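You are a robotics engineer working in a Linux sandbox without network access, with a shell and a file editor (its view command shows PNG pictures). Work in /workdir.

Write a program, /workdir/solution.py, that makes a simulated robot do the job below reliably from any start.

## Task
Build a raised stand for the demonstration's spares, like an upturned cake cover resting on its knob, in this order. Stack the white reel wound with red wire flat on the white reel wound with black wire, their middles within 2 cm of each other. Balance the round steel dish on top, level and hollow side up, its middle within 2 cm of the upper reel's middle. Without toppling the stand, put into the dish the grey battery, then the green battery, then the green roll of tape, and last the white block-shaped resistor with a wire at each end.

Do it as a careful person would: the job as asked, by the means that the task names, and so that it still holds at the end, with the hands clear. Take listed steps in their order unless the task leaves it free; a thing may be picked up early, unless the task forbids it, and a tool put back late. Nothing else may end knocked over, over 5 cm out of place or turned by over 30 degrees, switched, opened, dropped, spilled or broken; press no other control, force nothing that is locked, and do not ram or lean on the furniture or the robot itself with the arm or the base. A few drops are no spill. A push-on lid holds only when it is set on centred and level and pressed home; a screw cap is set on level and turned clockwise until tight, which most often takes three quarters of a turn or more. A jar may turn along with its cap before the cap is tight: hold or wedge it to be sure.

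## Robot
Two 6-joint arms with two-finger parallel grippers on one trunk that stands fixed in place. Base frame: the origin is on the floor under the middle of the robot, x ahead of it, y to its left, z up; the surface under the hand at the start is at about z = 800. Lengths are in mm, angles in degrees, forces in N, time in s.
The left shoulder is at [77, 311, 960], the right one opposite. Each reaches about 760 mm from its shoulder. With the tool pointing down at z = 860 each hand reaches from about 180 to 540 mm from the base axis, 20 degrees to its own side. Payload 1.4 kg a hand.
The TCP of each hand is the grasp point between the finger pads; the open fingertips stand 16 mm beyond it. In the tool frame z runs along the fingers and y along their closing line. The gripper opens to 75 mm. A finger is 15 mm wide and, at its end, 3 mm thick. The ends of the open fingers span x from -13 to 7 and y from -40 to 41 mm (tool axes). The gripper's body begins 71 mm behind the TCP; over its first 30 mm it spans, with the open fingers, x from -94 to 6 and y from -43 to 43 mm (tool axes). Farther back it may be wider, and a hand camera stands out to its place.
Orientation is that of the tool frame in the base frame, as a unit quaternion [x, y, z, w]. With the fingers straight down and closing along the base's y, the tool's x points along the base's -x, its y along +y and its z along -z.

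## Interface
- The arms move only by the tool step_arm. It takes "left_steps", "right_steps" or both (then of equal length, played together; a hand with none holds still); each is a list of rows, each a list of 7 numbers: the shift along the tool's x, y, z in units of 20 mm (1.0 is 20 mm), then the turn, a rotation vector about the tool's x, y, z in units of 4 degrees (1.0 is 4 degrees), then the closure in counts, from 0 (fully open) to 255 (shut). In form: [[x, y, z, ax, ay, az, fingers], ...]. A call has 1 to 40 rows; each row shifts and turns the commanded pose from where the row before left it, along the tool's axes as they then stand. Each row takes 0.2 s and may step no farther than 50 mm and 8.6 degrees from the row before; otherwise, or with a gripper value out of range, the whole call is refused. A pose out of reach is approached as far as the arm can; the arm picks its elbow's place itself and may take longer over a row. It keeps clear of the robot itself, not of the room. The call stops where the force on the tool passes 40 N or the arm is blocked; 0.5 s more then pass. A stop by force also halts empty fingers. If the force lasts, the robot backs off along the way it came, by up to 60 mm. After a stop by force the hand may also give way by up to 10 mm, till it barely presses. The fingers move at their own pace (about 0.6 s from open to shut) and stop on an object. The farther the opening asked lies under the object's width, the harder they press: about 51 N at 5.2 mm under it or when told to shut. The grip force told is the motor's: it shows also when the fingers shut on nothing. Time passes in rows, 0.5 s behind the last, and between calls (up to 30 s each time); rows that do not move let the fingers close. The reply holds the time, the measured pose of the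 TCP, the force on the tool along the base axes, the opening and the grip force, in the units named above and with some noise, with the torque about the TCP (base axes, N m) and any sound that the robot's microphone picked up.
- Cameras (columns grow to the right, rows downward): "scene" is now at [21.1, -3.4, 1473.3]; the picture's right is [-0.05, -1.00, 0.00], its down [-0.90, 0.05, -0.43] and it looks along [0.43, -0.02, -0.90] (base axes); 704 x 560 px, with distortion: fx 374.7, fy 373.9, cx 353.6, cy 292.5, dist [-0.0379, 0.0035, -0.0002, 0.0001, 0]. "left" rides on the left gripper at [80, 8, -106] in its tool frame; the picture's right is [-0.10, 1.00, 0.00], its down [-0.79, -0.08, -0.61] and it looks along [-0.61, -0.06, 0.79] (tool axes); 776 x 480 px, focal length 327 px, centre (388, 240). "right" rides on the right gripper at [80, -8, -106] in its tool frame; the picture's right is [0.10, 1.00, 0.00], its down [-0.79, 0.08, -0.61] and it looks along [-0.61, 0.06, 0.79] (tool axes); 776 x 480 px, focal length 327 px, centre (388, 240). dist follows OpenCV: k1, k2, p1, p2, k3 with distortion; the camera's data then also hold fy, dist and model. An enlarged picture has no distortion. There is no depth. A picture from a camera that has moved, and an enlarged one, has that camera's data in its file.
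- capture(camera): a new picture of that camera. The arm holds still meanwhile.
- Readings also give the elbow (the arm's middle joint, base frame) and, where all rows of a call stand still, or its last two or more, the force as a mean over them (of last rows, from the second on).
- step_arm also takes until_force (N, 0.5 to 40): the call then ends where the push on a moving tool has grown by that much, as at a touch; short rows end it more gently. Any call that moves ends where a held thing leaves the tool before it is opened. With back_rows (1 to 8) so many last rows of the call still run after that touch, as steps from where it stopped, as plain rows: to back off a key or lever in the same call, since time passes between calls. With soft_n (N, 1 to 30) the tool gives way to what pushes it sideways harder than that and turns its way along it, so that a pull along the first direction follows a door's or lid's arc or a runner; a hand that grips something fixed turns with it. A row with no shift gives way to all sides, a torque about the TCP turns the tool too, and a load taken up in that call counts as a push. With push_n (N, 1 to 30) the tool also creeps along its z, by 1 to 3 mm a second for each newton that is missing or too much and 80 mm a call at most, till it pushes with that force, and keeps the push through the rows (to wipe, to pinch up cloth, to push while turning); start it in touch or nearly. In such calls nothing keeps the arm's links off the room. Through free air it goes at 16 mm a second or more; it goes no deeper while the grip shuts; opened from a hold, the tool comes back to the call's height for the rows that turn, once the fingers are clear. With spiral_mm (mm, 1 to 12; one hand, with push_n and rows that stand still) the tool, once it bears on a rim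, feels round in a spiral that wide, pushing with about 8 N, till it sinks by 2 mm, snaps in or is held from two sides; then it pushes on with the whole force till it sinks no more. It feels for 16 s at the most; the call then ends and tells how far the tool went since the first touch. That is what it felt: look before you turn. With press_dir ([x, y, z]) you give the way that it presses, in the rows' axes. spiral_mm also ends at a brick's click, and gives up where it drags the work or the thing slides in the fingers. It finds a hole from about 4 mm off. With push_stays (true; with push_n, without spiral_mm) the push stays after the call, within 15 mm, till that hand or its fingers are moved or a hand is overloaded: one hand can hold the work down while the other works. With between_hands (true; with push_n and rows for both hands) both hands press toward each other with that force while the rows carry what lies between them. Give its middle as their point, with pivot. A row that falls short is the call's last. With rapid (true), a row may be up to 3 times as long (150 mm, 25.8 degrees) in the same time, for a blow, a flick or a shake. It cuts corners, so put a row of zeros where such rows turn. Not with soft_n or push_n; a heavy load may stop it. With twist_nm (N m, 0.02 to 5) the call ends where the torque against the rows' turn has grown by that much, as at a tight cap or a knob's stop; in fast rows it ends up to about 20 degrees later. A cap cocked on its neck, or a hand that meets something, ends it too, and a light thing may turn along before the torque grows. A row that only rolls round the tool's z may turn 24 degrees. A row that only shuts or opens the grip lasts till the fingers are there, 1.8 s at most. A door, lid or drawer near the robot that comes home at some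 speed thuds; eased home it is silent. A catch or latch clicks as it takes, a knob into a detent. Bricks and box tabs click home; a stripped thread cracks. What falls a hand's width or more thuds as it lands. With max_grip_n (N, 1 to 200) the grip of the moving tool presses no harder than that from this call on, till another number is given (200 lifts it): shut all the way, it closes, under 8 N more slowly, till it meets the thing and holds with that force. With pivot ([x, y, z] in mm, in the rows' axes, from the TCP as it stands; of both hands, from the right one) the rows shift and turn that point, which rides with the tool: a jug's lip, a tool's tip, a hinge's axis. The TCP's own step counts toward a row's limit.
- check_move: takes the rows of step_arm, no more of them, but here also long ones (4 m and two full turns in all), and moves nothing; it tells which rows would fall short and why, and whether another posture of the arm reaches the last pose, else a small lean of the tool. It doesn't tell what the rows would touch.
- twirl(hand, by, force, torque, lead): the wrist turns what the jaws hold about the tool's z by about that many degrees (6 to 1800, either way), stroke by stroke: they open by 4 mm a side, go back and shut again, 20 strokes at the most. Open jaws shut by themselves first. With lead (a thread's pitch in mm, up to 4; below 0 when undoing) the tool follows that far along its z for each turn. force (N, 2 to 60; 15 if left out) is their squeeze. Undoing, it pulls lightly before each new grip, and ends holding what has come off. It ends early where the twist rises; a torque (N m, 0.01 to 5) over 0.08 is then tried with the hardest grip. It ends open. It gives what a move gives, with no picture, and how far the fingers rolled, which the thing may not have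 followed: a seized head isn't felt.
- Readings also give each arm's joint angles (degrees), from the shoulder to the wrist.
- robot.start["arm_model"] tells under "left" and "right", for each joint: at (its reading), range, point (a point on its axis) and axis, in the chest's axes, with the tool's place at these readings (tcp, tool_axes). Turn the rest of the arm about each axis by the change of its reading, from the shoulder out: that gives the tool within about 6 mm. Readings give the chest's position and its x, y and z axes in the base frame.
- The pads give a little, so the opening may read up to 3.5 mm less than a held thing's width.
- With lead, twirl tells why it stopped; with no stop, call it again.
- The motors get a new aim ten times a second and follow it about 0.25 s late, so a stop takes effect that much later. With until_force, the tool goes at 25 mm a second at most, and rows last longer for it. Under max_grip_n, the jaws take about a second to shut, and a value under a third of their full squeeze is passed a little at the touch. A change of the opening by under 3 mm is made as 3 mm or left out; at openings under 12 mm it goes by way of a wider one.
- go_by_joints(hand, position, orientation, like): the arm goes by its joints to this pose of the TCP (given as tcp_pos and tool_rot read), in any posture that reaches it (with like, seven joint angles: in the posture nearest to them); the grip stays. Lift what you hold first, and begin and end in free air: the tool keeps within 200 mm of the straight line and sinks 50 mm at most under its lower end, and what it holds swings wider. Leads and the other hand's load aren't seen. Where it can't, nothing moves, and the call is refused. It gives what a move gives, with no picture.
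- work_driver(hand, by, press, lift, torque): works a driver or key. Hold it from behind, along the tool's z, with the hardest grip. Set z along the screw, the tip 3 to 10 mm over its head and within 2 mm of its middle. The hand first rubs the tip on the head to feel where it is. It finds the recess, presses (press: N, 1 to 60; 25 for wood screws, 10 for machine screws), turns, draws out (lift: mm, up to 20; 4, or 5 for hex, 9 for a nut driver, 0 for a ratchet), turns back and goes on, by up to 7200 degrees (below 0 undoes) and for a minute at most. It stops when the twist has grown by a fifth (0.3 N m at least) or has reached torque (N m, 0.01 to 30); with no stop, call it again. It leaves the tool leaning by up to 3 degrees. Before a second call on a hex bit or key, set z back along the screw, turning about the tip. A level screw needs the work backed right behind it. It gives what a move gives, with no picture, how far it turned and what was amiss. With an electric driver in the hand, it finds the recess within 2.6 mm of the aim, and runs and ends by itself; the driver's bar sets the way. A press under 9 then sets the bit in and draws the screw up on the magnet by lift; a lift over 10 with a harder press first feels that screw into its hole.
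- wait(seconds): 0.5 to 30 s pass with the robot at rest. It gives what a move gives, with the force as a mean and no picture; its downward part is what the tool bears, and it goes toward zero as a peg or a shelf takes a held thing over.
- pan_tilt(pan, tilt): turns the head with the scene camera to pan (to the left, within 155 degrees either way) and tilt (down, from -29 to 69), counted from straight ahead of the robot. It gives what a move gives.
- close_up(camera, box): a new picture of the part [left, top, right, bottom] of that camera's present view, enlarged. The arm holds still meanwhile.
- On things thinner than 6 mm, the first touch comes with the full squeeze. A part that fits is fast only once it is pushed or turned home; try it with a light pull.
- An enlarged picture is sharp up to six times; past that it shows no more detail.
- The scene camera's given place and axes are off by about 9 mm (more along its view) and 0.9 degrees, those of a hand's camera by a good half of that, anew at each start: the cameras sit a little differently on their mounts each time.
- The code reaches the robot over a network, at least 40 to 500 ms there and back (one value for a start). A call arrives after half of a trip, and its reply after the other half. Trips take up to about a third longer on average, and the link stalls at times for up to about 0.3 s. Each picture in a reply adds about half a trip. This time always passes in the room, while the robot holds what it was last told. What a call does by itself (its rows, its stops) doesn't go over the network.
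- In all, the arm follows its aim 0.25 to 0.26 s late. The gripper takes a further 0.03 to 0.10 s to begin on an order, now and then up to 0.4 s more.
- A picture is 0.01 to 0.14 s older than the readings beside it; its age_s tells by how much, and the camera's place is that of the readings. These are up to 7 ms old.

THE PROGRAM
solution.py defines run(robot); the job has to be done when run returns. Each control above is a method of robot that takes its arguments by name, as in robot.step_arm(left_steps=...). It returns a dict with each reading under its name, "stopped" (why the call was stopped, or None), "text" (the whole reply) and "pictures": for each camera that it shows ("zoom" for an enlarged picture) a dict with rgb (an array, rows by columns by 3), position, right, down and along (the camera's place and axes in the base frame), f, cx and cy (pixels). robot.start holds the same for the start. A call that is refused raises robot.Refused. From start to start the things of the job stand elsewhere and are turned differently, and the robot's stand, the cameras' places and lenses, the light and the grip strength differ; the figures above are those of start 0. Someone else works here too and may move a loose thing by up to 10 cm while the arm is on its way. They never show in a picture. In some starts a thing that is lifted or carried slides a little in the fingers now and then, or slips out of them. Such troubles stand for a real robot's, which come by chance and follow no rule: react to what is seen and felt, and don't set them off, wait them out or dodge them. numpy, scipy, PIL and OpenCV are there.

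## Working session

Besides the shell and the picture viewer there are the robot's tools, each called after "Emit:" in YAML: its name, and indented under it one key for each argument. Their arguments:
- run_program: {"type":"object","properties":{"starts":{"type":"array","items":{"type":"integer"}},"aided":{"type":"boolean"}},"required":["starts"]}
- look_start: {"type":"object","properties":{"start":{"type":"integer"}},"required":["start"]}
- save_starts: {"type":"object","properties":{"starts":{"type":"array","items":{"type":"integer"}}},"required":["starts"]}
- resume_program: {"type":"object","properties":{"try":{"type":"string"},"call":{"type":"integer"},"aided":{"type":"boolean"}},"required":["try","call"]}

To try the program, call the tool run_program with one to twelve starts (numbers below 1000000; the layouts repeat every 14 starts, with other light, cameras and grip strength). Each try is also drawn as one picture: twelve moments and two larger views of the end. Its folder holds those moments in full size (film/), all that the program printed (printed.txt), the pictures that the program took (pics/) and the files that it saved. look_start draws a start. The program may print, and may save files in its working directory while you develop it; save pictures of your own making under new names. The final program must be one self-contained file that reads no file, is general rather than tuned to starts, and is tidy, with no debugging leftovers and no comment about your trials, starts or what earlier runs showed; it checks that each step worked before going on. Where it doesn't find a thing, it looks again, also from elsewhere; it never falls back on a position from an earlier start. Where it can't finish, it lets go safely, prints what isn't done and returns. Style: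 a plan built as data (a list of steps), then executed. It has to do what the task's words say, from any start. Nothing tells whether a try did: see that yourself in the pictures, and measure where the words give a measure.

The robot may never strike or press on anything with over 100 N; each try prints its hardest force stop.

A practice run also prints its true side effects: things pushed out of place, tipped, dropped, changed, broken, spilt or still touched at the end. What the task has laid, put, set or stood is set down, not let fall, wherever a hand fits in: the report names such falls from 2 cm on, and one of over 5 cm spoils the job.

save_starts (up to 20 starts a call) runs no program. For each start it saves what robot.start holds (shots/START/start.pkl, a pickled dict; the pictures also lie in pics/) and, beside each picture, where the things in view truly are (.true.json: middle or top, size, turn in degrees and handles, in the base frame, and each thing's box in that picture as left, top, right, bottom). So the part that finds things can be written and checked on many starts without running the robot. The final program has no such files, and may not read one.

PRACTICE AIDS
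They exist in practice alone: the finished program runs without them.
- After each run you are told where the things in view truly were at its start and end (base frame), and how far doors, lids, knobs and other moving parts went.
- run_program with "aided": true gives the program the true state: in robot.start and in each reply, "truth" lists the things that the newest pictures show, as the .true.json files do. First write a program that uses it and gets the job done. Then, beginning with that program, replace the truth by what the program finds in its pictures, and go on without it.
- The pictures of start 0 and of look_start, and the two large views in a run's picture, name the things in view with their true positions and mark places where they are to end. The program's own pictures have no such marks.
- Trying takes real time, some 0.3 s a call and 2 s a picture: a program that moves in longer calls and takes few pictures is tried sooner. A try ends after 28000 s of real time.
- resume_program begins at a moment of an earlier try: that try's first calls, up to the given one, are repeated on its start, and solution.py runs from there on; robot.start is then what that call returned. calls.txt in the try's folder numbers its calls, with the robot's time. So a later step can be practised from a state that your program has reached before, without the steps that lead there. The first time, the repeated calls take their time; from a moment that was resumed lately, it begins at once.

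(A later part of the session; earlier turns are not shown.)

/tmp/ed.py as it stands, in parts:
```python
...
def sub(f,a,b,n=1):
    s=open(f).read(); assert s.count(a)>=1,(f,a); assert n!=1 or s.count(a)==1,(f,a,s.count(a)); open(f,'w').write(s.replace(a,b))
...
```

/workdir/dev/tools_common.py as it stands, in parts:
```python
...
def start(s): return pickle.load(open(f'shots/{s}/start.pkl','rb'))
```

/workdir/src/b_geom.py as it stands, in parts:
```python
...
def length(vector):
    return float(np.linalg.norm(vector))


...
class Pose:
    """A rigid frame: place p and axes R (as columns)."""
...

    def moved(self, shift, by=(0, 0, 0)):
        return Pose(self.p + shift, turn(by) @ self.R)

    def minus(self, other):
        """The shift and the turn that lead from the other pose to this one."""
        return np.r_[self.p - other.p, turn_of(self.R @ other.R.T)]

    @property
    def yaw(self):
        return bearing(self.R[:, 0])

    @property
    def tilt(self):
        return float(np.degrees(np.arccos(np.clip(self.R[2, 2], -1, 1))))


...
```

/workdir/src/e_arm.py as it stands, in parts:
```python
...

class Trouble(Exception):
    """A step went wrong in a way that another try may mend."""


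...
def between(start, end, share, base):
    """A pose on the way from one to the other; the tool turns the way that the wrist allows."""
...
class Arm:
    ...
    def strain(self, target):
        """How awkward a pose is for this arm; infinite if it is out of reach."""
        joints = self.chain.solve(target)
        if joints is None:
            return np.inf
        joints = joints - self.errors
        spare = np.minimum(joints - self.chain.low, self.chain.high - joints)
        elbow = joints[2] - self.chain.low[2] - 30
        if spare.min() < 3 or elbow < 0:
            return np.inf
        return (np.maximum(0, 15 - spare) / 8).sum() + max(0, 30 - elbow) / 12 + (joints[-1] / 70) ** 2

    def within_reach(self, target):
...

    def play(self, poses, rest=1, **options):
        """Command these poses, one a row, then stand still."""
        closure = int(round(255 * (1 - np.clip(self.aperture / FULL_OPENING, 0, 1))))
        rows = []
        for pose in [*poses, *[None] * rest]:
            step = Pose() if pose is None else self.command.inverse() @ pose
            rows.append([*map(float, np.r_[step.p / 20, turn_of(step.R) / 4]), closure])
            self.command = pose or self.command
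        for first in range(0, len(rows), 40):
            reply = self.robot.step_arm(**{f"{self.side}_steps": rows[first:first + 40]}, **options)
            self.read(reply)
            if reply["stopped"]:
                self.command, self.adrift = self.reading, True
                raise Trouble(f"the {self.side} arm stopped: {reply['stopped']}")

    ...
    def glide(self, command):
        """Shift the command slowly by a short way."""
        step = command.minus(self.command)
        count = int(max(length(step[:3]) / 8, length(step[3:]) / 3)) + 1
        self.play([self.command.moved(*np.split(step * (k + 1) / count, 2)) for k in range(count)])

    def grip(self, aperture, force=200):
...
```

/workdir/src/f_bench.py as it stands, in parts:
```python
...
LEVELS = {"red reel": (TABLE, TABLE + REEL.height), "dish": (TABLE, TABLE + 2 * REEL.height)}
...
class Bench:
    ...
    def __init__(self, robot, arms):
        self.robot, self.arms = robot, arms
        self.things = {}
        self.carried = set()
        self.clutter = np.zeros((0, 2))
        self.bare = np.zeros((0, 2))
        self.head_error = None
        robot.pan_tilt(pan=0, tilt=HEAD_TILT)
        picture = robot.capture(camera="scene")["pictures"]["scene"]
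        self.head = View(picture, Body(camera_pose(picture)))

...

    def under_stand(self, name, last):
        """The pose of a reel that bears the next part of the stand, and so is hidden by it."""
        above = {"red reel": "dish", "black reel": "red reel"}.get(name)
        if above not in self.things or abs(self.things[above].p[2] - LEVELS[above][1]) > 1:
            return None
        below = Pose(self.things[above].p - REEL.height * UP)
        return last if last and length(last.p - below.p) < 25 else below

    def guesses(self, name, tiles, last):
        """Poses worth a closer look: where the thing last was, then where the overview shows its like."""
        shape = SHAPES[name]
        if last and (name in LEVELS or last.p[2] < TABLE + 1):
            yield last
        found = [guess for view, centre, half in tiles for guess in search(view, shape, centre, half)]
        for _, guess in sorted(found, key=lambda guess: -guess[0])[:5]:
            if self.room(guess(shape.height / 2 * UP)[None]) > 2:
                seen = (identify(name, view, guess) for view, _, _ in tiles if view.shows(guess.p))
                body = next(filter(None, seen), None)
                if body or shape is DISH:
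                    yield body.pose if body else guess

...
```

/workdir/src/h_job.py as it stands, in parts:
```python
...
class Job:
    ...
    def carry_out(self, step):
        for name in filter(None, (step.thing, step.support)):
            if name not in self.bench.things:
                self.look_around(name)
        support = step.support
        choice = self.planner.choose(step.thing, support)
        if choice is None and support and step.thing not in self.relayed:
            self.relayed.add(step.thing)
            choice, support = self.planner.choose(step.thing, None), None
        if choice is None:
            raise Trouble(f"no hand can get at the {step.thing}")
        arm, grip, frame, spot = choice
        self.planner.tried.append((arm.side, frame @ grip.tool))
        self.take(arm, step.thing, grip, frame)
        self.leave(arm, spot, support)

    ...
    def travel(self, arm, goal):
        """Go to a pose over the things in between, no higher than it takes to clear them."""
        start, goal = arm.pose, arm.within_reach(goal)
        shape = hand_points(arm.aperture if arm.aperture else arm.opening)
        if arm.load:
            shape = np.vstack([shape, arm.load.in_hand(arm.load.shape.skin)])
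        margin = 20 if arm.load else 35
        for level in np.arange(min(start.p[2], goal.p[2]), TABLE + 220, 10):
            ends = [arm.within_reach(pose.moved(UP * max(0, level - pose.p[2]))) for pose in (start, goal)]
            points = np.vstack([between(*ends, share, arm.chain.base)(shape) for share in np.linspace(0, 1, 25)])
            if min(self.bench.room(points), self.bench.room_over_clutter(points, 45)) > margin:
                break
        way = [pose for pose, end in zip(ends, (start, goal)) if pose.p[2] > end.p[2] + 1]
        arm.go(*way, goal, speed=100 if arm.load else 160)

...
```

```bash
cd /workdir && cat > /tmp/e.py <<'E'
from ed import *
f='src/e_arm.py'
sub(f,'''class Trouble(Exception):''','''# Near a straight elbow the tool strays from its readings, unless the elbow bends only a little in each row.
ELBOW_EASY, ELBOW_LEAST, ELBOW_STEP = 62.0, 38.0, 1.2


class Trouble(Exception):''')
sub(f,'''        elbow = joints[2] - self.chain.low[2] - 30
        if spare.min() < 3 or elbow < 0:
            return np.inf
        return (np.maximum(0, 15 - spare) / 8).sum() + max(0, 30 - elbow) / 12 + (joints[-1] / 70) ** 2
''','''        if spare.min() < 3 or joints[2] < ELBOW_LEAST:
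            return np.inf
        return (np.maximum(0, 15 - spare) / 8).sum() + max(0, ELBOW_EASY + 4 - joints[2]) / 9 + (joints[-1] / 70) ** 2
''')
sub(f,'''    def play(self, poses, rest=1, **options):''','''    def paced(self, poses):
        """The commands, with more put between them where the elbow is nearly straight."""
        poses = [self.command, *poses]
        elbows = [0 if joints is None else joints[2] for joints in map(self.chain.solve, poses)]
        changes = abs(np.diff(np.clip(elbows, ELBOW_LEAST - 10, ELBOW_EASY)))
        return [pose for start, end, change in zip(poses, poses[1:], changes)
                for pose in start.steps_to(end, int(change / ELBOW_STEP) + 1)]

    def play(self, poses, rest=1, **options):''')
sub(f,"for pose in [*poses, *[None] * rest]:","for pose in self.paced(poses) + [None] * rest:")
sub(f,'''        count = int(max(length(step[:3]) / 8, length(step[3:]) / 3)) + 1
        self.play([self.command.moved(*np.split(step * (k + 1) / count, 2)) for k in range(count)])
''','''        self.play(self.command.steps_to(command, int(max(length(step[:3]) / 8, length(step[3:]) / 3)) + 1))
''')
f='src/b_geom.py'
sub(f,'''    @property
    def yaw(self):''','''    def steps_to(self, other, count):
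        step = other.minus(self) / count
        return [self.moved(step[:3] * k, step[3:] * k) for k in range(1, count + 1)]

    @property
    def yaw(self):''')
f='src/f_bench.py'
sub(f,'''        self.carried = set()
''','''        self.carried = set()
        self.hidden = {}
''')
between(f,'''    def under_stand(self''','''    def guesses(self''','''    def under_stand(self, name, last):
        """The pose of a reel that bears the next part of the stand: hidden by that part, it goes with it."""
        above = {"red reel": "dish", "black reel": "red reel"}.get(name)
        if above not in self.things or abs(self.things[above].p[2] - LEVELS[above][1]) > 1:
            self.hidden.pop(name, None)
            return None
        below = self.things[above].p - REEL.height * UP
        offset = last.p - below if last and length(last.p - below) < 25 else np.zeros(3)
        return Pose(below + self.hidden.setdefault(name, offset))

''')
f='src/h_job.py'
sub(f,'''        support = step.support
''','''        # A part that sits badly on the stand is set down first, so that what bears it can be seen again.
        support = step.support if self.bench.things[step.thing].p[2] < TABLE + 12 else None
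''')
sub(f,"margin = 20 if arm.load else 35","margin = 32 if arm.load else 35")
E
./py /tmp/e.py && grep -n "def between" -A8 dev/ed.py; grep -n "def under_stand" -A14 src/f_bench.py; ./py dev/plan_test.py 0 1 2 3 4 5 6 7 8 9 10 11 12 13 | cut -c1-150 | grep -E "start|NONE|None|strain [3-9]|strain [0-9][0-9]"
```

```text
4:def between(f,a,b,new):
5-    s=open(f).read(); i=s.index(a); j=s.index(b,i+1) if b else len(s); open(f,'w').write(s[:i]+new+s[j:])
149:    def under_stand(self, name, last):
150-        """The pose of a reel that bears the next part of the stand: hidden by that part, it goes with it."""
151-        above = {"red reel": "dish", "black reel": "red reel"}.get(name)
152-        if above not in self.things or abs(self.things[above].p[2] - LEVELS[above][1]) > 1:
153-            self.hidden.pop(name, None)
154-            return None
155-        below = self.things[above].p - REEL.height * UP
156-        offset = last.p - below if last and length(last.p - below) < 25 else np.zeros(3)
157-        return Pose(below + self.hidden.setdefault(name, offset))
158-
159-    def guesses(self, name, tiles, last):
160-        """Poses worth a closer look: where the thing last was, then where the overview shows its like."""
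161-        shape = SHAPES[name]
162-        if last and (name in LEVELS or last.p[2] < TABLE + 1):
163-            yield last
start 0 stand [454.   7. 800.] missing {'grey battery'}
start 1 stand [430. -30. 800.] missing set()
   tape          >None       right take y  23 l 22 s -0 room  22 strain 0.0| leave y  14 l 22 s -0 strain 0.0 0.7s
   resistor      >None       right take y  83 l 22 s  0 room  20 strain 0.5| leave y  24 l 22 s -0 strain 0.0 0.5s
start 2 stand [398.  -4. 800.] missing set()
start 3 stand [438.  35. 800.] missing set()
   tape          >None       left  take y -47 l 28 s -0 room  14 strain 1.5| leave y  -1 l 28 s -0 strain 0.0 1.0s
start 4 stand [406. -73. 800.] missing set()
   grey battery  >None       right take y  15 l 22 s -0 room  16 strain 0.0| leave y   9 l 22 s  0 strain 0.0 0.3s
start 5 stand [406. -65. 800.] missing set()
start 6 stand [387. -94. 800.] missing set()
   resistor      >None       right take y   5 l 22 s  0 room  49 strain 0.0| leave y   9 l 22 s -0 strain 0.0 0.3s
start 7 stand [391.  14. 800.] missing set()
   resistor      >None       left  take y -35 l 22 s -0 room  54 strain 0.1| leave y  -4 l 22 s  0 strain 0.0 0.5s
start 8 stand [402. -25. 800.] missing set()
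   resistor      >None       right take y  72 l 22 s -0 room  38 strain 0.3| leave y   0 l 22 s -0 strain 0.0 0.5s
start 9 stand [459. -34. 800.] missing set()
start 10 stand [417.  29. 800.] missing set()
   resistor      >None       left  take y  16 l 22 s  0 room  16 strain 0.8| leave y  -5 l 22 s  0 strain 0.0 0.5s
start 11 stand [388.   3. 800.] missing set()
start 12 stand [366. -50. 800.] missing {'grey battery'}
start 13 stand [483. -22. 800.] missing set()
   tape          >None       right take y  20 l 22 s  0 room  36 strain 0.2| leave y  14 l 22 s -0 strain 0.0 0.8s
   resistor      >None       right take y  96 l 22 s  0 room  17 strain 0.9| leave y  25 l 22 s -0 strain 0.0 0.3s
```

```bash
cd /workdir && ./build && cat dev/sum.sh
```

```text
1657 solution.py
#!/bin/bash
for d in "$@"; do echo "== $d"; grep -E "Trying|TOUCH|SOUND|STOP|MISSING|Traceback|Error|Not done|LEAVE.* None|watch 0\.[0-4]" $d/printed.txt | cut -c1-${W:-150} | head -${N:-12}; done
```

Emit:
run_program:
  starts: [11,20,21,22,23,24,25,27]
  aided: true

```text
start 11: the program ran to its end; ended at 387 s after 266 calls; force stops 0; side effects: none; picture: runs/020_start11/film.png
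truly, at the start (base frame, mm): red reel of hook-up wire middle [427.0, 309.0, 812.0], turned -129.0 degrees; black reel of hook-up wire middle [388.0, 3.0, 812.0], turned 2.0 degrees; steel parts dish middle [404.0, 134.0, 821.0], turned -169.0 degrees; grey penlight cell middle [476.0, -353.0, 807.0], turned 107.0 degrees; green penlight cell middle [333.0, -252.0, 807.0], turned -59.0 degrees; insulating tape middle [532.0, -52.0, 809.0], turned -158.0 degrees; cement power resistor middle [349.0, -134.0, 804.0], turned 41.0 degrees; calculator plus key middle [591.0, -210.0, 816.0], slid to -0.0 (shut 0.0, open 2.0); calculator equals key middle [591.0, -187.0, 816.0], slid to -0.0 (shut 0.0, open 2.0); calculator minus key middle [614.0, -210.0, 816.0], slid to -0.0 (shut 0.0, open 2.0); calculator zero key middle [591.0, -164.0, 816.0], slid to -0.0 (shut 0.0, open 2.0); calculator three key middle [614.0, -187.0, 816.0], slid to -0.0 (shut 0.0, open 2.0); calculator clear key middle [591.0, -141.0, 816.0], slid to -0.0 (shut 0.0, open 2.0); calculator times key middle [636.0, -210.0, 816.0], slid to -0.0 (shut 0.0, open 2.0); calculator two key middle [614.0, -164.0, 816.0], slid to -0.0 (shut 0.0, open 2.0); calculator six key middle [636.0, -187.0, 816.0], slid to -0.0 (shut 0.0, open 2.0)
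truly, at the end (base frame, mm): red reel of hook-up wire middle [391.0, 1.0, 836.0], turned -173.0 degrees; black reel of hook-up wire middle [388.0, 3.0, 812.0], turned 2.0 degrees; steel parts dish middle [392.0, 2.0, 869.0], turned 175.0 degrees; grey penlight cell middle [357.0, 17.0, 869.0], turned -109.0 degrees; green penlight cell middle [380.0, 14.0, 869.0], turned 71.0 degrees; insulating tape middle [418.0, -1.0, 871.0], turned 155.0 degrees; cement power resistor middle [379.0, -34.0, 866.0], turned -16.0 degrees
truly, parts that move: calculator plus key slides from 0 (shut) to 2 (open) mm: -0 at the start, -0 to -0 on the way, -0 at the end; calculator equals key slides from 0 (shut) to 2 (open) mm: -0 at the start, -0 to -0 on the way, -0 at the end; calculator minus key slides from 0 (shut) to 2 (open) mm: -0 at the start, -0 to -0 on the way, -0 at the end; calculator zero key slides from 0 (shut) to 2 (open) mm: -0 at the start, -0 to -0 on the way, -0 at the end; calculator three key slides from 0 (shut) to 2 (open) mm: -0 at the start, -0 to -0 on the way, -0 at the end; calculator clear key slides from 0 (shut) to 2 (open) mm: -0 at the start, -0 to -0 on the way, -0 at the end; calculator times key slides from 0 (shut) to 2 (open) mm: -0 at the start, -0 to -0 on the way, -0 at the end; calculator two key slides from 0 (shut) to 2 (open) mm: -0 at the start, -0 to -0 on the way, -0 at the end
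] tilt 1.9 | true [368.0, -29.0, 925.0] tilt 2 yaw -19.0 RELERR [ 2.7 -0.2 -2.3]
[248 364s]   sight right dish fix [-0.1  0.8  0.2  0.2  0.1  0.1] [dish:0.7] load 0.95 d[ 0.4  0.  -0.2  0.   0.   0. ] at [372.4 -34.2 905. ] tilt 0.3 | true [378.0, -29.0, 907.0] tilt 1 yaw -19.0 RELERR [ 2.7 -0.2 -2. ]
[251 367s]   sight right dish fix [ 0.3  0.1  0.2 -0.   0.1  0. ] [dish:0.9] load 0.90 d[0. 0. 0. 0. 0. 0.] at [373.1 -36.3 887.1] tilt 0.3 | true [379.0, -31.0, 889.0] tilt 1 yaw -19.0 RELERR [ 3.  -0.1 -1.9]
[253 369s]   sight right dish fix [ 0.   0.3 -0.2  0.3 -0.  -0. ] [dish:1.0] load 0.92 d[-0.4  0.   0.2  0.   0.   0. ] at [373.2 -36.6 875.3] tilt 0.5 | true [379.0, -31.0, 876.0] tilt 1 yaw -19.0 RELERR [ 3.1 -0.4 -0.7]
[257 375s]   grip right (16,) 15.9 moved [0.7 0.7 0. ] | true [379.0, -34.0, 866.0] tilt 0 yaw -16.0
[266 384s] SURVEY 0.6s
[266 384s]   map resistor [369.7 -37.5 866.5] yaw 165 tilt 0.0 | true [379.0, -34.0, 866.0] tilt 0 yaw -16.0
The stand is built and the spares are in the dish.
dish | true [392.0, 2.0, 869.0] tilt 0 yaw 175.0
red reel | true [391.0, 1.0, 836.0] tilt 0 yaw -173.0
black reel | true [388.0, 3.0, 812.0] tilt 0 yaw 2.0
tape | true [418.0, -1.0, 871.0] tilt 0 yaw 155.0
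green battery | true [380.0, 14.0, 869.0] tilt 8 yaw 71.0
resistor | true [379.0, -34.0, 866.0] tilt 0 yaw -16.0
grey battery | true [357.0, 17.0, 869.0] tilt 9 yaw -109.0
                                                                                                                                                                                                                                                                                                                                                                                                                                                                                                                                                                                                                                                                                                                                                                                                                                                                                                                                                                                                                                                                                                                                            
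.

start 20: the program ran to its end; ended at 356 s after 304 calls; force stops 0; side effects: none; picture: runs/020_start20/film.png
truly, at the start (base frame, mm): red reel of hook-up wire middle [390.0, 227.0, 812.0], turned -80.0 degrees; black reel of hook-up wire middle [387.0, -94.0, 812.0], turned -129.0 degrees; steel parts dish middle [413.0, 63.0, 821.0], turned -42.0 degrees; grey penlight cell middle [376.0, -397.0, 807.0], turned -150.0 degrees; green penlight cell middle [449.0, -382.0, 807.0], turned -60.0 degrees; insulating tape middle [445.0, -206.0, 809.0], turned -4.0 degrees; cement power resistor middle [342.0, -198.0, 804.0], turned 5.0 degrees; calculator clear key middle [591.0, -191.0, 816.0], slid to -0.0 (shut 0.0, open 2.0); calculator zero key middle [591.0, -214.0, 816.0], slid to -0.0 (shut 0.0, open 2.0); calculator equals key middle [591.0, -237.0, 816.0], slid to -0.0 (shut 0.0, open 2.0); calculator plus key middle [591.0, -260.0, 816.0], slid to -0.0 (shut 0.0, open 2.0); calculator one key middle [614.0, -191.0, 816.0], slid to -0.0 (shut 0.0, open 2.0); calculator two key middle [614.0, -214.0, 816.0], slid to -0.0 (shut 0.0, open 2.0); calculator three key middle [614.0, -237.0, 816.0], slid to -0.0 (shut 0.0, open 2.0); calculator minus key middle [614.0, -260.0, 816.0], slid to -0.0 (shut 0.0, open 2.0); red supply lead middle [661.0, 288.0, 814.0]
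truly, at the end (base frame, mm): red reel of hook-up wire middle [389.0, -93.0, 836.0], turned -75.0 degrees; black reel of hook-up wire middle [387.0, -94.0, 812.0], turned -129.0 degrees; steel parts dish middle [389.0, -93.0, 869.0], turned -56.0 degrees; grey penlight cell middle [396.0, -132.0, 869.0], turned -177.0 degrees; green penlight cell middle [398.0, -107.0, 869.0], turned 4.0 degrees; insulating tape middle [395.0, -67.0, 871.0], turned -45.0 degrees; cement power resistor middle [353.0, -97.0, 866.0], turned 96.0 degrees
truly, parts that move: calculator clear key slides from 0 (shut) to 2 (open) mm: -0 at the start, -0 to -0 on the way, -0 at the end; calculator zero key slides from 0 (shut) to 2 (open) mm: -0 at the start, -0 to -0 on the way, -0 at the end; calculator equals key slides from 0 (shut) to 2 (open) mm: -0 at the start, -0 to -0 on the way, -0 at the end; calculator plus key slides from 0 (shut) to 2 (open) mm: -0 at the start, -0 to -0 on the way, -0 at the end; calculator one key slides from 0 (shut) to 2 (open) mm: -0 at the start, -0 to -0 on the way, -0 at the end; calculator two key slides from 0 (shut) to 2 (open) mm: -0 at the start, -0 to -0 on the way, -0 at the end; calculator three key slides from 0 (shut) to 2 (open) mm: -0 at the start, -0 to -0 on the way, -0 at the end; calculator minus key slides from 0 (shut) to 2 (open) mm: -0 at the start, -0 to -0 on the way, -0 at the end
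28.5] tilt 1.0 | true [360.0, -97.0, 928.0] tilt 1 yaw 91.0 RELERR [-0.3  0.3  0.5]
[286 336s]   sight right dish fix [ 0.1 -0.1 -0.9  0.2 -0.3  0. ] [dish:0.9] load 0.90 d[0. 0. 0. 0. 0. 0.] at [355.2 -86.1 903.2] tilt 0.4 | true [355.0, -96.0, 904.0] tilt 0 yaw 92.0 RELERR [-0.7  0.5 -0.8]
[289 338s]   sight right dish fix [-0.1  0.1 -0.3  0.1 -0.2  0. ] [dish:1.0] load 0.93 d[0. 0. 0. 0. 0. 0.] at [354.4 -85.1 884.1] tilt 0.1 | true [354.0, -95.0, 885.0] tilt 0 yaw 93.0 RELERR [-0.9  0.5 -0.9]
[292 340s]   sight right dish fix [ 0.   0.3 -0.1  0.  -0.1  0. ] [dish:0.9] load 0.92 d[-2.2  0.   1.3  0.   0.   0. ] at [355.7 -82.  876.1] tilt 0.6 | true [355.0, -94.0, 878.0] tilt 1 yaw 92.0 RELERR [-0.6  3.  -1.9]
[295 344s]   grip right (16,) 16.0 moved [ 0.9 -0.3  0. ] | true [354.0, -96.0, 866.0] tilt 0 yaw 97.0
[304 355s] SURVEY 0.6s
[304 355s]   map resistor [354.3 -88.3 866.5] yaw 97 tilt 0.0 | true [353.0, -97.0, 866.0] tilt 0 yaw 96.0
The stand is built and the spares are in the dish.
dish | true [389.0, -93.0, 869.0] tilt 0 yaw -56.0
red reel | true [389.0, -93.0, 836.0] tilt 0 yaw -75.0
black reel | true [387.0, -94.0, 812.0] tilt 0 yaw -129.0
tape | true [395.0, -67.0, 871.0] tilt 0 yaw -45.0
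green battery | true [398.0, -107.0, 869.0] tilt 27 yaw 4.0
resistor | true [353.0, -97.0, 866.0] tilt 0 yaw 96.0
grey battery | true [396.0, -132.0, 869.0] tilt 9 yaw -177.0
                                                                                                                                                                                                                                                                                                                                                                                                                                                                                                                                                                                                                                                                                                                                                                                                                                                                                                                                                                                                                                                                                                                                            
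.

start 21: the program ran to its end; ended at 420 s after 343 calls; force stops 0; side effects: none; picture: runs/020_start21/film.png
truly, at the start (base frame, mm): red reel of hook-up wire middle [474.0, 319.0, 812.0], turned 56.0 degrees; black reel of hook-up wire middle [391.0, 14.0, 812.0], turned -93.0 degrees; steel parts dish middle [415.0, 149.0, 821.0], turned 85.0 degrees; grey penlight cell middle [340.0, -241.0, 807.0], turned 123.0 degrees; green penlight cell middle [402.0, -278.0, 807.0], turned 91.0 degrees; insulating tape middle [494.0, -130.0, 809.0], turned 154.0 degrees; cement power resistor middle [343.0, -102.0, 804.0], turned -35.0 degrees; calculator plus key middle [591.0, -209.0, 816.0], slid to -0.0 (shut 0.0, open 2.0); calculator equals key middle [591.0, -186.0, 816.0], slid to -0.0 (shut 0.0, open 2.0); calculator minus key middle [614.0, -209.0, 816.0], slid to -0.0 (shut 0.0, open 2.0); calculator zero key middle [591.0, -163.0, 816.0], slid to -0.0 (shut 0.0, open 2.0); calculator three key middle [614.0, -186.0, 816.0], slid to -0.0 (shut 0.0, open 2.0); calculator clear key middle [591.0, -140.0, 816.0], slid to -0.0 (shut 0.0, open 2.0); calculator times key middle [636.0, -209.0, 816.0], slid to -0.0 (shut 0.0, open 2.0); calculator two key middle [614.0, -163.0, 816.0], slid to -0.0 (shut 0.0, open 2.0); calculator six key middle [636.0, -186.0, 816.0], slid to -0.0 (shut 0.0, open 2.0)
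truly, at the end (base frame, mm): black reel of hook-up wire middle [391.0, 14.0, 812.0], turned -92.0 degrees; steel parts dish middle [395.0, 9.0, 869.0], turned 65.0 degrees; grey penlight cell middle [350.0, 28.0, 869.0], turned -107.0 degrees; green penlight cell middle [380.0, 22.0, 869.0], turned 74.0 degrees; insulating tape middle [420.0, 8.0, 871.0], turned 146.0 degrees; cement power resistor middle [383.0, -24.0, 866.0], turned -18.0 degrees
truly, parts that move: calculator plus key slides from 0 (shut) to 2 (open) mm: -0 at the start, -0 to -0 on the way, -0 at the end; calculator equals key slides from 0 (shut) to 2 (open) mm: -0 at the start, -0 to -0 on the way, -0 at the end; calculator minus key slides from 0 (shut) to 2 (open) mm: -0 at the start, -0 to -0 on the way, -0 at the end; calculator zero key slides from 0 (shut) to 2 (open) mm: -0 at the start, -0 to -0 on the way, -0 at the end; calculator three key slides from 0 (shut) to 2 (open) mm: -0 at the start, -0 to -0 on the way, -0 at the end; calculator clear key slides from 0 (shut) to 2 (open) mm: -0 at the start, -0 to -0 on the way, -0 at the end; calculator times key slides from 0 (shut) to 2 (open) mm: -0 at the start, -0 to -0 on the way, -0 at the end; calculator two key slides from 0 (shut) to 2 (open) mm: -0 at the start, -0 to -0 on the way, -0 at the end
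true [379.0, -21.0, 927.0] tilt 0 yaw -17.0 RELERR [ 2.8 -0.9 -2.1]
[322 398s]   sight left dish fix [-0.4 -0.6 -0.3 -0.1 -0.2 -0.1] [dish:0.8] load 0.85 d[ 0.3  0.  -0.7  0.   0.   0. ] at [388.4 -22.7 905.8] tilt 0.1 | true [382.0, -26.0, 907.0] tilt 1 yaw -17.0 RELERR [ 2.1 -0.8 -1.2]
[326 402s]   sight left dish fix [ 0.1 -0.2  0.1  0.2 -0.  -0.1] [dish:0.8] load 0.76 d[-0.6  0.   2.4  0.   0.   0. ] at [390.3 -21.6 883.6] tilt 0.1 | true [382.0, -25.0, 887.0] tilt 1 yaw -17.0 RELERR [ 4.2 -1.2 -3.4]
[331 406s]   sight left dish fix [ 0.2  0.1  0.1  0.1 -0.1 -0. ] [dish:0.8] load 0.85 d[ 0.8  0.  -2.   0.   0.   0. ] at [388.  -18.8 877. ] tilt 0.3 | true [382.0, -23.0, 878.0] tilt 1 yaw -17.0 RELERR [ 2.1 -0.5 -1. ]
[334 410s]   grip left (16,) 15.9 moved [-0.   0.1 -0.3] | true [383.0, -24.0, 866.0] tilt 0 yaw -17.0
[343 418s] SURVEY 0.6s
[343 418s]   map resistor [390.1 -20.8 866.5] yaw 162 tilt 0.0 | true [383.0, -24.0, 866.0] tilt 0 yaw -18.0
The stand is built and the spares are in the dish.
dish | true [395.0, 9.0, 869.0] tilt 0 yaw 65.0
red reel | true [392.0, 11.0, 836.0] tilt 0 yaw 13.0
black reel | true [391.0, 14.0, 812.0] tilt 0 yaw -92.0
tape | true [420.0, 8.0, 871.0] tilt 0 yaw 146.0
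green battery | true [380.0, 22.0, 869.0] tilt 82 yaw 74.0
resistor | true [383.0, -24.0, 866.0] tilt 0 yaw -18.0
grey battery | true [350.0, 28.0, 869.0] tilt 58 yaw -107.0
                                                                                                                                                                                                                                                                                                                                                                                                                                                                                                                                                                                                                                                                                                                                                                                                                                                                                                                                                                                                                                                                                                                                            
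.

start 22: the program ran to its end; ended at 391 s after 313 calls; force stops 0; side effects: none; picture: runs/020_start22/film.png
truly, at the start (base frame, mm): red reel of hook-up wire middle [397.0, 263.0, 812.0], turned 53.0 degrees; black reel of hook-up wire middle [402.0, -25.0, 812.0], turned 178.0 degrees; steel parts dish middle [453.0, 128.0, 821.0], turned 99.0 degrees; grey penlight cell middle [401.0, -228.0, 807.0], turned 163.0 degrees; green penlight cell middle [430.0, -302.0, 807.0], turned 87.0 degrees; insulating tape middle [510.0, -157.0, 809.0], turned -126.0 degrees; cement power resistor middle [338.0, -102.0, 804.0], turned -109.0 degrees; calculator clear key middle [591.0, -141.0, 816.0], slid to -0.0 (shut 0.0, open 2.0); calculator zero key middle [591.0, -164.0, 816.0], slid to -0.0 (shut 0.0, open 2.0); calculator equals key middle [591.0, -187.0, 816.0], slid to -0.0 (shut 0.0, open 2.0); calculator plus key middle [591.0, -210.0, 816.0], slid to -0.0 (shut 0.0, open 2.0); red supply lead middle [661.0, 338.0, 814.0]; calculator one key middle [614.0, -141.0, 816.0], slid to -0.0 (shut 0.0, open 2.0); calculator two key middle [614.0, -164.0, 816.0], slid to -0.0 (shut 0.0, open 2.0); calculator three key middle [614.0, -187.0, 816.0], slid to -0.0 (shut 0.0, open 2.0); red lead alligator clip middle [638.0, 123.0, 803.0], turned -104.0 degrees
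truly, at the end (base frame, mm): black reel of hook-up wire middle [402.0, -25.0, 812.0], turned 178.0 degrees; steel parts dish middle [406.0, -30.0, 869.0], turned 74.0 degrees; grey penlight cell middle [419.0, -76.0, 869.0], turned -167.0 degrees; green penlight cell middle [416.0, -47.0, 869.0], turned 9.0 degrees; insulating tape middle [406.0, -3.0, 871.0], turned -70.0 degrees; cement power resistor middle [370.0, -38.0, 866.0], turned -78.0 degrees
truly, parts that move: calculator clear key slides from 0 (shut) to 2 (open) mm: -0 at the start, -0 to -0 on the way, -0 at the end; calculator zero key slides from 0 (shut) to 2 (open) mm: -0 at the start, -0 to -0 on the way, -0 at the end; calculator equals key slides from 0 (shut) to 2 (open) mm: -0 at the start, -0 to -0 on the way, -0 at the end; calculator plus key slides from 0 (shut) to 2 (open) mm: -0 at the start, -0 to -0 on the way, -0 at the end; calculator one key slides from 0 (shut) to 2 (open) mm: -0 at the start, -0 to -0 on the way, -0 at the end; calculator two key slides from 0 (shut) to 2 (open) mm: -0 at the start, -0 to -0 on the way, -0 at the end; calculator three key slides from 0 (shut) to 2 (open) mm: -0 at the start, -0 to -0 on the way, -0 at the end; calculator minus key slides from 0 (shut) to 2 (open) mm: -0 at the start, -0 to -0 on the way, -0 at the end
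0, -59.0, 936.0] tilt 4 yaw -80.0 RELERR [-0.2  2.4 -0.6]
[296 369s]   sight right dish fix [ 0.  -0.9  0.2  0.2 -0.1 -0. ] [dish:1.0] load 0.87 d[ 0.5  0.  -0.2  0.   0.   0. ] at [384.6 -31.4 905.3] tilt 0.3 | true [373.0, -42.0, 906.0] tilt 2 yaw -77.0 RELERR [-0.8  1.8 -0.7]
[299 372s]   sight right dish fix [-0.4  0.4  0.9  0.3  0.1  0.1] [dish:1.0] load 0.85 d[ 0.7  0.  -3.5  0.   0.   0. ] at [384.  -29.6 890.9] tilt 0.3 | true [371.0, -38.0, 889.0] tilt 2 yaw -77.0 RELERR [ 0.3 -0.2  1.9]
[302 375s]   sight right dish fix [ 0.1 -0.4  0.1 -0.  -0.1  0. ] [dish:1.0] load 0.85 d[ 0.5  0.  -0.2  0.   0.   0. ] at [384.9 -28.8 876.9] tilt 0.3 | true [372.0, -37.0, 875.0] tilt 2 yaw -77.0 RELERR [ 0.3 -1.   1.9]
[304 378s]   grip right (16,) 16.0 moved [-0.7  0.2 -1.1] | true [372.0, -38.0, 866.0] tilt 0 yaw -77.0
[313 389s] SURVEY 0.6s
[313 389s]   map resistor [386.1 -31.6 866.5] yaw 95 tilt 0.0 | true [370.0, -38.0, 866.0] tilt 0 yaw -78.0
The stand is built and the spares are in the dish.
dish | true [406.0, -30.0, 869.0] tilt 0 yaw 74.0
red reel | true [405.0, -30.0, 836.0] tilt 0 yaw -74.0
black reel | true [402.0, -25.0, 812.0] tilt 0 yaw 178.0
tape | true [406.0, -3.0, 871.0] tilt 0 yaw -70.0
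green battery | true [416.0, -47.0, 869.0] tilt 29 yaw 9.0
resistor | true [370.0, -38.0, 866.0] tilt 0 yaw -78.0
grey battery | true [419.0, -76.0, 869.0] tilt 64 yaw -167.0
                                                                                                                                                                                                                                                                                                                                                                                                                                                                                                                                                                                                                                                                                                                                                                                                                                                                                                                                                                                                                                                                                                                                            
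.

start 23: the program ran to its end; ended at 405 s after 306 calls; force stops 0; side effects: none; picture: runs/020_start23/film.png
truly, at the start (base frame, mm): red reel of hook-up wire middle [454.0, 329.0, 812.0], turned -145.0 degrees; black reel of hook-up wire middle [459.0, -34.0, 812.0], turned 71.0 degrees; steel parts dish middle [401.0, 130.0, 821.0], turned 173.0 degrees; grey penlight cell middle [477.0, -233.0, 807.0], turned -128.0 degrees; green penlight cell middle [412.0, -223.0, 807.0], turned -145.0 degrees; insulating tape middle [491.0, -148.0, 809.0], turned 174.0 degrees; cement power resistor middle [344.0, -145.0, 804.0], turned -35.0 degrees; calculator plus key middle [591.0, -209.0, 816.0], slid to -0.0 (shut 0.0, open 2.0); calculator equals key middle [591.0, -186.0, 816.0], slid to -0.0 (shut 0.0, open 2.0); calculator minus key middle [614.0, -209.0, 816.0], slid to -0.0 (shut 0.0, open 2.0); calculator zero key middle [591.0, -163.0, 816.0], slid to -0.0 (shut 0.0, open 2.0); calculator three key middle [614.0, -186.0, 816.0], slid to -0.0 (shut 0.0, open 2.0); calculator clear key middle [591.0, -140.0, 816.0], slid to -0.0 (shut 0.0, open 2.0); calculator times key middle [636.0, -209.0, 816.0], slid to -0.0 (shut 0.0, open 2.0); calculator two key middle [614.0, -163.0, 816.0], slid to -0.0 (shut 0.0, open 2.0); calculator six key middle [636.0, -186.0, 816.0], slid to -0.0 (shut 0.0, open 2.0)
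truly, at the end (base frame, mm): black reel of hook-up wire middle [460.0, -35.0, 812.0], turned 71.0 degrees; steel parts dish middle [461.0, -36.0, 869.0], turned 169.0 degrees; grey penlight cell middle [428.0, -13.0, 869.0], turned -118.0 degrees; green penlight cell middle [445.0, -23.0, 869.0], turned -117.0 degrees; insulating tape middle [486.0, -42.0, 871.0], turned 82.0 degrees; cement power resistor middle [444.0, -66.0, 866.0], turned -28.0 degrees
truly, parts that move: calculator plus key slides from 0 (shut) to 2 (open) mm: -0 at the start, -0 to -0 on the way, -0 at the end; calculator equals key slides from 0 (shut) to 2 (open) mm: -0 at the start, -0 to -0 on the way, -0 at the end; calculator minus key slides from 0 (shut) to 2 (open) mm: -0 at the start, -0 to -0 on the way, -0 at the end; calculator zero key slides from 0 (shut) to 2 (open) mm: -0 at the start, -0 to -0 on the way, -0 at the end; calculator three key slides from 0 (shut) to 2 (open) mm: -0 at the start, -0 to -0 on the way, -0 at the end; calculator clear key slides from 0 (shut) to 2 (open) mm: -0 at the start, -0 to -0 on the way, -0 at the end; calculator times key slides from 0 (shut) to 2 (open) mm: -0 at the start, -0 to -0 on the way, -0 at the end; calculator two key slides from 0 (shut) to 2 (open) mm: -0 at the start, -0 to -0 on the way, -0 at the end
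lt 0.8 | true [441.0, -71.0, 921.0] tilt 1 yaw -29.0 RELERR [ 0.6 -0.3 -0.8]
[286 379s]   sight left dish fix [-0.1  0.3  0.   0.  -0.3  0.1] [dish:1.0] load 0.95 d[0. 0. 0. 0. 0. 0.] at [439.1 -82.1 905.8] tilt 0.3 | true [443.0, -65.0, 907.0] tilt 0 yaw -28.0 RELERR [ 1.3 -1.1 -1.2]
[292 385s]   sight left dish fix [ 0.2  0.   0.6  0.2  0.  -0. ] [dish:0.7] load 0.91 d[-0.2  0.   0.7  0.   0.   0. ] at [440.5 -82.9 886.7] tilt 0.1 | true [444.0, -66.0, 888.0] tilt 1 yaw -28.0 RELERR [ 2.1 -1.1 -1.3]
[294 387s]   sight left dish fix [0.1 0.7 0.2 0.1 0.1 0.1] [dish:0.8] load 0.88 d[ 0.2  0.  -1.8  0.   0.   0. ] at [438.3 -81.8 876.8] tilt 0.4 | true [443.0, -64.0, 877.0] tilt 1 yaw -28.0 RELERR [ 1.  -1.2 -0.2]
[297 391s]   grip left (16,) 16.1 moved [ 0.2  0.2 -0.1] | true [444.0, -66.0, 866.0] tilt 0 yaw -28.0
[306 404s] SURVEY 2.6s
[306 404s]   map resistor [438.6 -81.5 866.5] yaw 153 tilt 0.0 | true [444.0, -66.0, 866.0] tilt 0 yaw -28.0
The stand is built and the spares are in the dish.
dish | true [461.0, -36.0, 869.0] tilt 0 yaw 169.0
red reel | true [462.0, -36.0, 836.0] tilt 0 yaw -160.0
black reel | true [460.0, -35.0, 812.0] tilt 0 yaw 71.0
tape | true [486.0, -42.0, 871.0] tilt 0 yaw 82.0
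green battery | true [445.0, -23.0, 869.0] tilt 9 yaw -117.0
resistor | true [444.0, -66.0, 866.0] tilt 0 yaw -28.0
grey battery | true [428.0, -13.0, 869.0] tilt 9 yaw -118.0
                                                                                                                                                                                                                                                                                                                                                                                                                                                                                                                                                                                                                                                                                                                                                                                                                                                                                                                                                                                                                                                                                                                                            
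.

start 24: the program ran to its end; ended at 467 s after 319 calls; force stops 0; side effects: none; picture: runs/020_start24/film.png
truly, at the start (base frame, mm): red reel of hook-up wire middle [476.0, 383.0, 812.0], turned 125.0 degrees; black reel of hook-up wire middle [417.0, 29.0, 812.0], turned 25.0 degrees; steel parts dish middle [400.0, 162.0, 821.0], turned 95.0 degrees; grey penlight cell middle [422.0, -262.0, 807.0], turned 87.0 degrees; green penlight cell middle [397.0, -144.0, 807.0], turned -54.0 degrees; insulating tape middle [492.0, -102.0, 809.0], turned 58.0 degrees; cement power resistor middle [383.0, -42.0, 804.0], turned 16.0 degrees; calculator plus key middle [591.0, -160.0, 816.0], slid to -0.0 (shut 0.0, open 2.0); calculator equals key middle [591.0, -137.0, 816.0], slid to -0.0 (shut 0.0, open 2.0); black meter lead plug middle [656.0, -337.0, 840.0], turned -90.0 degrees; calculator minus key middle [614.0, -160.0, 816.0], slid to -0.0 (shut 0.0, open 2.0); red meter lead plug middle [656.0, -363.0, 840.0], turned -90.0 degrees; calculator zero key middle [591.0, -114.0, 816.0], slid to -0.0 (shut 0.0, open 2.0); calculator three key middle [614.0, -137.0, 816.0], slid to -0.0 (shut 0.0, open 2.0); calculator times key middle [636.0, -160.0, 816.0], slid to -0.0 (shut 0.0, open 2.0); calculator two key middle [614.0, -114.0, 816.0], slid to -0.0 (shut 0.0, open 2.0)
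truly, at the end (base frame, mm): black reel of hook-up wire middle [417.0, 29.0, 812.0], turned 25.0 degrees; steel parts dish middle [417.0, 26.0, 869.0], turned 77.0 degrees; grey penlight cell middle [384.0, 47.0, 869.0], turned 73.0 degrees; green penlight cell middle [402.0, 37.0, 869.0], turned 74.0 degrees; insulating tape middle [441.0, 26.0, 871.0], turned 49.0 degrees; cement power resistor middle [408.0, -7.0, 866.0], turned -16.0 degrees
truly, parts that move: calculator plus key slides from 0 (shut) to 2 (open) mm: -0 at the start, -0 to -0 on the way, -0 at the end; calculator equals key slides from 0 (shut) to 2 (open) mm: -0 at the start, -0 to -0 on the way, -0 at the end; calculator minus key slides from 0 (shut) to 2 (open) mm: -0 at the start, -0 to -0 on the way, -0 at the end; calculator zero key slides from 0 (shut) to 2 (open) mm: -0 at the start, -0 to -0 on the way, -0 at the end; calculator three key slides from 0 (shut) to 2 (open) mm: -0 at the start, -0 to -0 on the way, -0 at the end; calculator times key slides from 0 (shut) to 2 (open) mm: -0 at the start, -0 to -0 on the way, -0 at the end; calculator two key slides from 0 (shut) to 2 (open) mm: -0 at the start, -0 to -0 on the way, -0 at the end; pen click button slides from 0 (shut) to 6 (open) mm: -0 at the start, -0 to -0 on the way, -0 at the end
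  sight left dish fix [-0.1  0.3 -0.6 -0.  -0.   0. ] [dish:0.9] load 0.89 d[-6.3  0.  -2.3  0.   0.   0. ] at [415.7 -15.5 908.3] tilt 0.1 | true [407.0, -8.0, 905.0] tilt 1 yaw -16.0 RELERR [ 4.  -0.8  3.3]
[298 439s]   sight left dish fix [ 0.1  0.2  0.1 -0.1 -0.2  0.1] [dish:1.0] load 0.90 d[6.6 0.  1.6 0.  0.  0. ] at [405.9 -13.  885.1] tilt 0.3 | true [402.0, -7.0, 885.0] tilt 1 yaw -16.0 RELERR [-1.2  1.   0.1]
[303 445s]   sight left dish fix [-0.2 -1.   0.7  0.1 -0.3 -0.2] [dish:0.8] load 0.89 d[ 0.1  0.  -1.1  0.   0.   0. ] at [410.6 -15.2 876.4] tilt 0.5 | true [405.0, -10.0, 876.0] tilt 1 yaw -16.0 RELERR [-0.3  0.4  0.4]
[309 453s]   settle  [-2.  -2.2  5.8] -> [ 0.3  0.  -3.   0.   0.1 -0.2] lead [-0.5  1.3  3.9]
[310 455s]   grip left (16,) 16.0 moved [-2.3  1.4 -0.4] | true [408.0, -7.0, 866.0] tilt 0 yaw -16.0
[319 464s] SURVEY 0.6s
[319 464s]   map resistor [416.9 -13.3 866.5] yaw 163 tilt 0.0 | true [408.0, -7.0, 866.0] tilt 0 yaw -16.0
The stand is built and the spares are in the dish.
dish | true [417.0, 26.0, 869.0] tilt 0 yaw 77.0
red reel | true [416.0, 25.0, 836.0] tilt 0 yaw 3.0
black reel | true [417.0, 29.0, 812.0] tilt 0 yaw 25.0
tape | true [441.0, 26.0, 871.0] tilt 0 yaw 49.0
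green battery | true [402.0, 37.0, 869.0] tilt 5 yaw 74.0
resistor | true [408.0, -7.0, 866.0] tilt 0 yaw -16.0
grey battery | true [384.0, 47.0, 869.0] tilt 9 yaw 73.0
                                                                                                                                                                                                                                                                                                                                                                                                                                                                                                                                                                                                                                                                                                                                                                                                                                                                                                                                                                                                                                                                                                                                            
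.

start 25: the program ran to its end; ended at 369 s after 309 calls; force stops 0; side effects: none; picture: runs/020_start25/film.png
truly, at the start (base frame, mm): red reel of hook-up wire middle [427.0, 309.0, 812.0], turned -129.0 degrees; black reel of hook-up wire middle [388.0, 3.0, 812.0], turned 2.0 degrees; steel parts dish middle [404.0, 134.0, 821.0], turned -169.0 degrees; grey penlight cell middle [476.0, -353.0, 807.0], turned 107.0 degrees; green penlight cell middle [333.0, -252.0, 807.0], turned -59.0 degrees; insulating tape middle [532.0, -52.0, 809.0], turned -158.0 degrees; cement power resistor middle [349.0, -134.0, 804.0], turned 41.0 degrees; calculator clear key middle [591.0, -141.0, 816.0], slid to -0.0 (shut 0.0, open 2.0); calculator zero key middle [591.0, -164.0, 816.0], slid to -0.0 (shut 0.0, open 2.0); calculator equals key middle [591.0, -187.0, 816.0], slid to -0.0 (shut 0.0, open 2.0); calculator plus key middle [591.0, -210.0, 816.0], slid to -0.0 (shut 0.0, open 2.0); calculator one key middle [614.0, -141.0, 816.0], slid to -0.0 (shut 0.0, open 2.0); calculator two key middle [614.0, -164.0, 816.0], slid to -0.0 (shut 0.0, open 2.0); calculator three key middle [614.0, -187.0, 816.0], slid to -0.0 (shut 0.0, open 2.0); calculator minus key middle [614.0, -210.0, 816.0], slid to -0.0 (shut 0.0, open 2.0); red lead alligator clip middle [638.0, 123.0, 803.0], turned -104.0 degrees
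truly, at the end (base frame, mm): red reel of hook-up wire middle [390.0, 1.0, 836.0], turned -170.0 degrees; black reel of hook-up wire middle [388.0, 3.0, 812.0], turned 2.0 degrees; steel parts dish middle [388.0, 0.0, 869.0], turned 174.0 degrees; grey penlight cell middle [400.0, -46.0, 869.0], turned -169.0 degrees; green penlight cell middle [398.0, -16.0, 869.0], turned 11.0 degrees; insulating tape middle [388.0, 26.0, 871.0], turned -144.0 degrees; cement power resistor middle [354.0, -8.0, 866.0], turned 101.0 degrees
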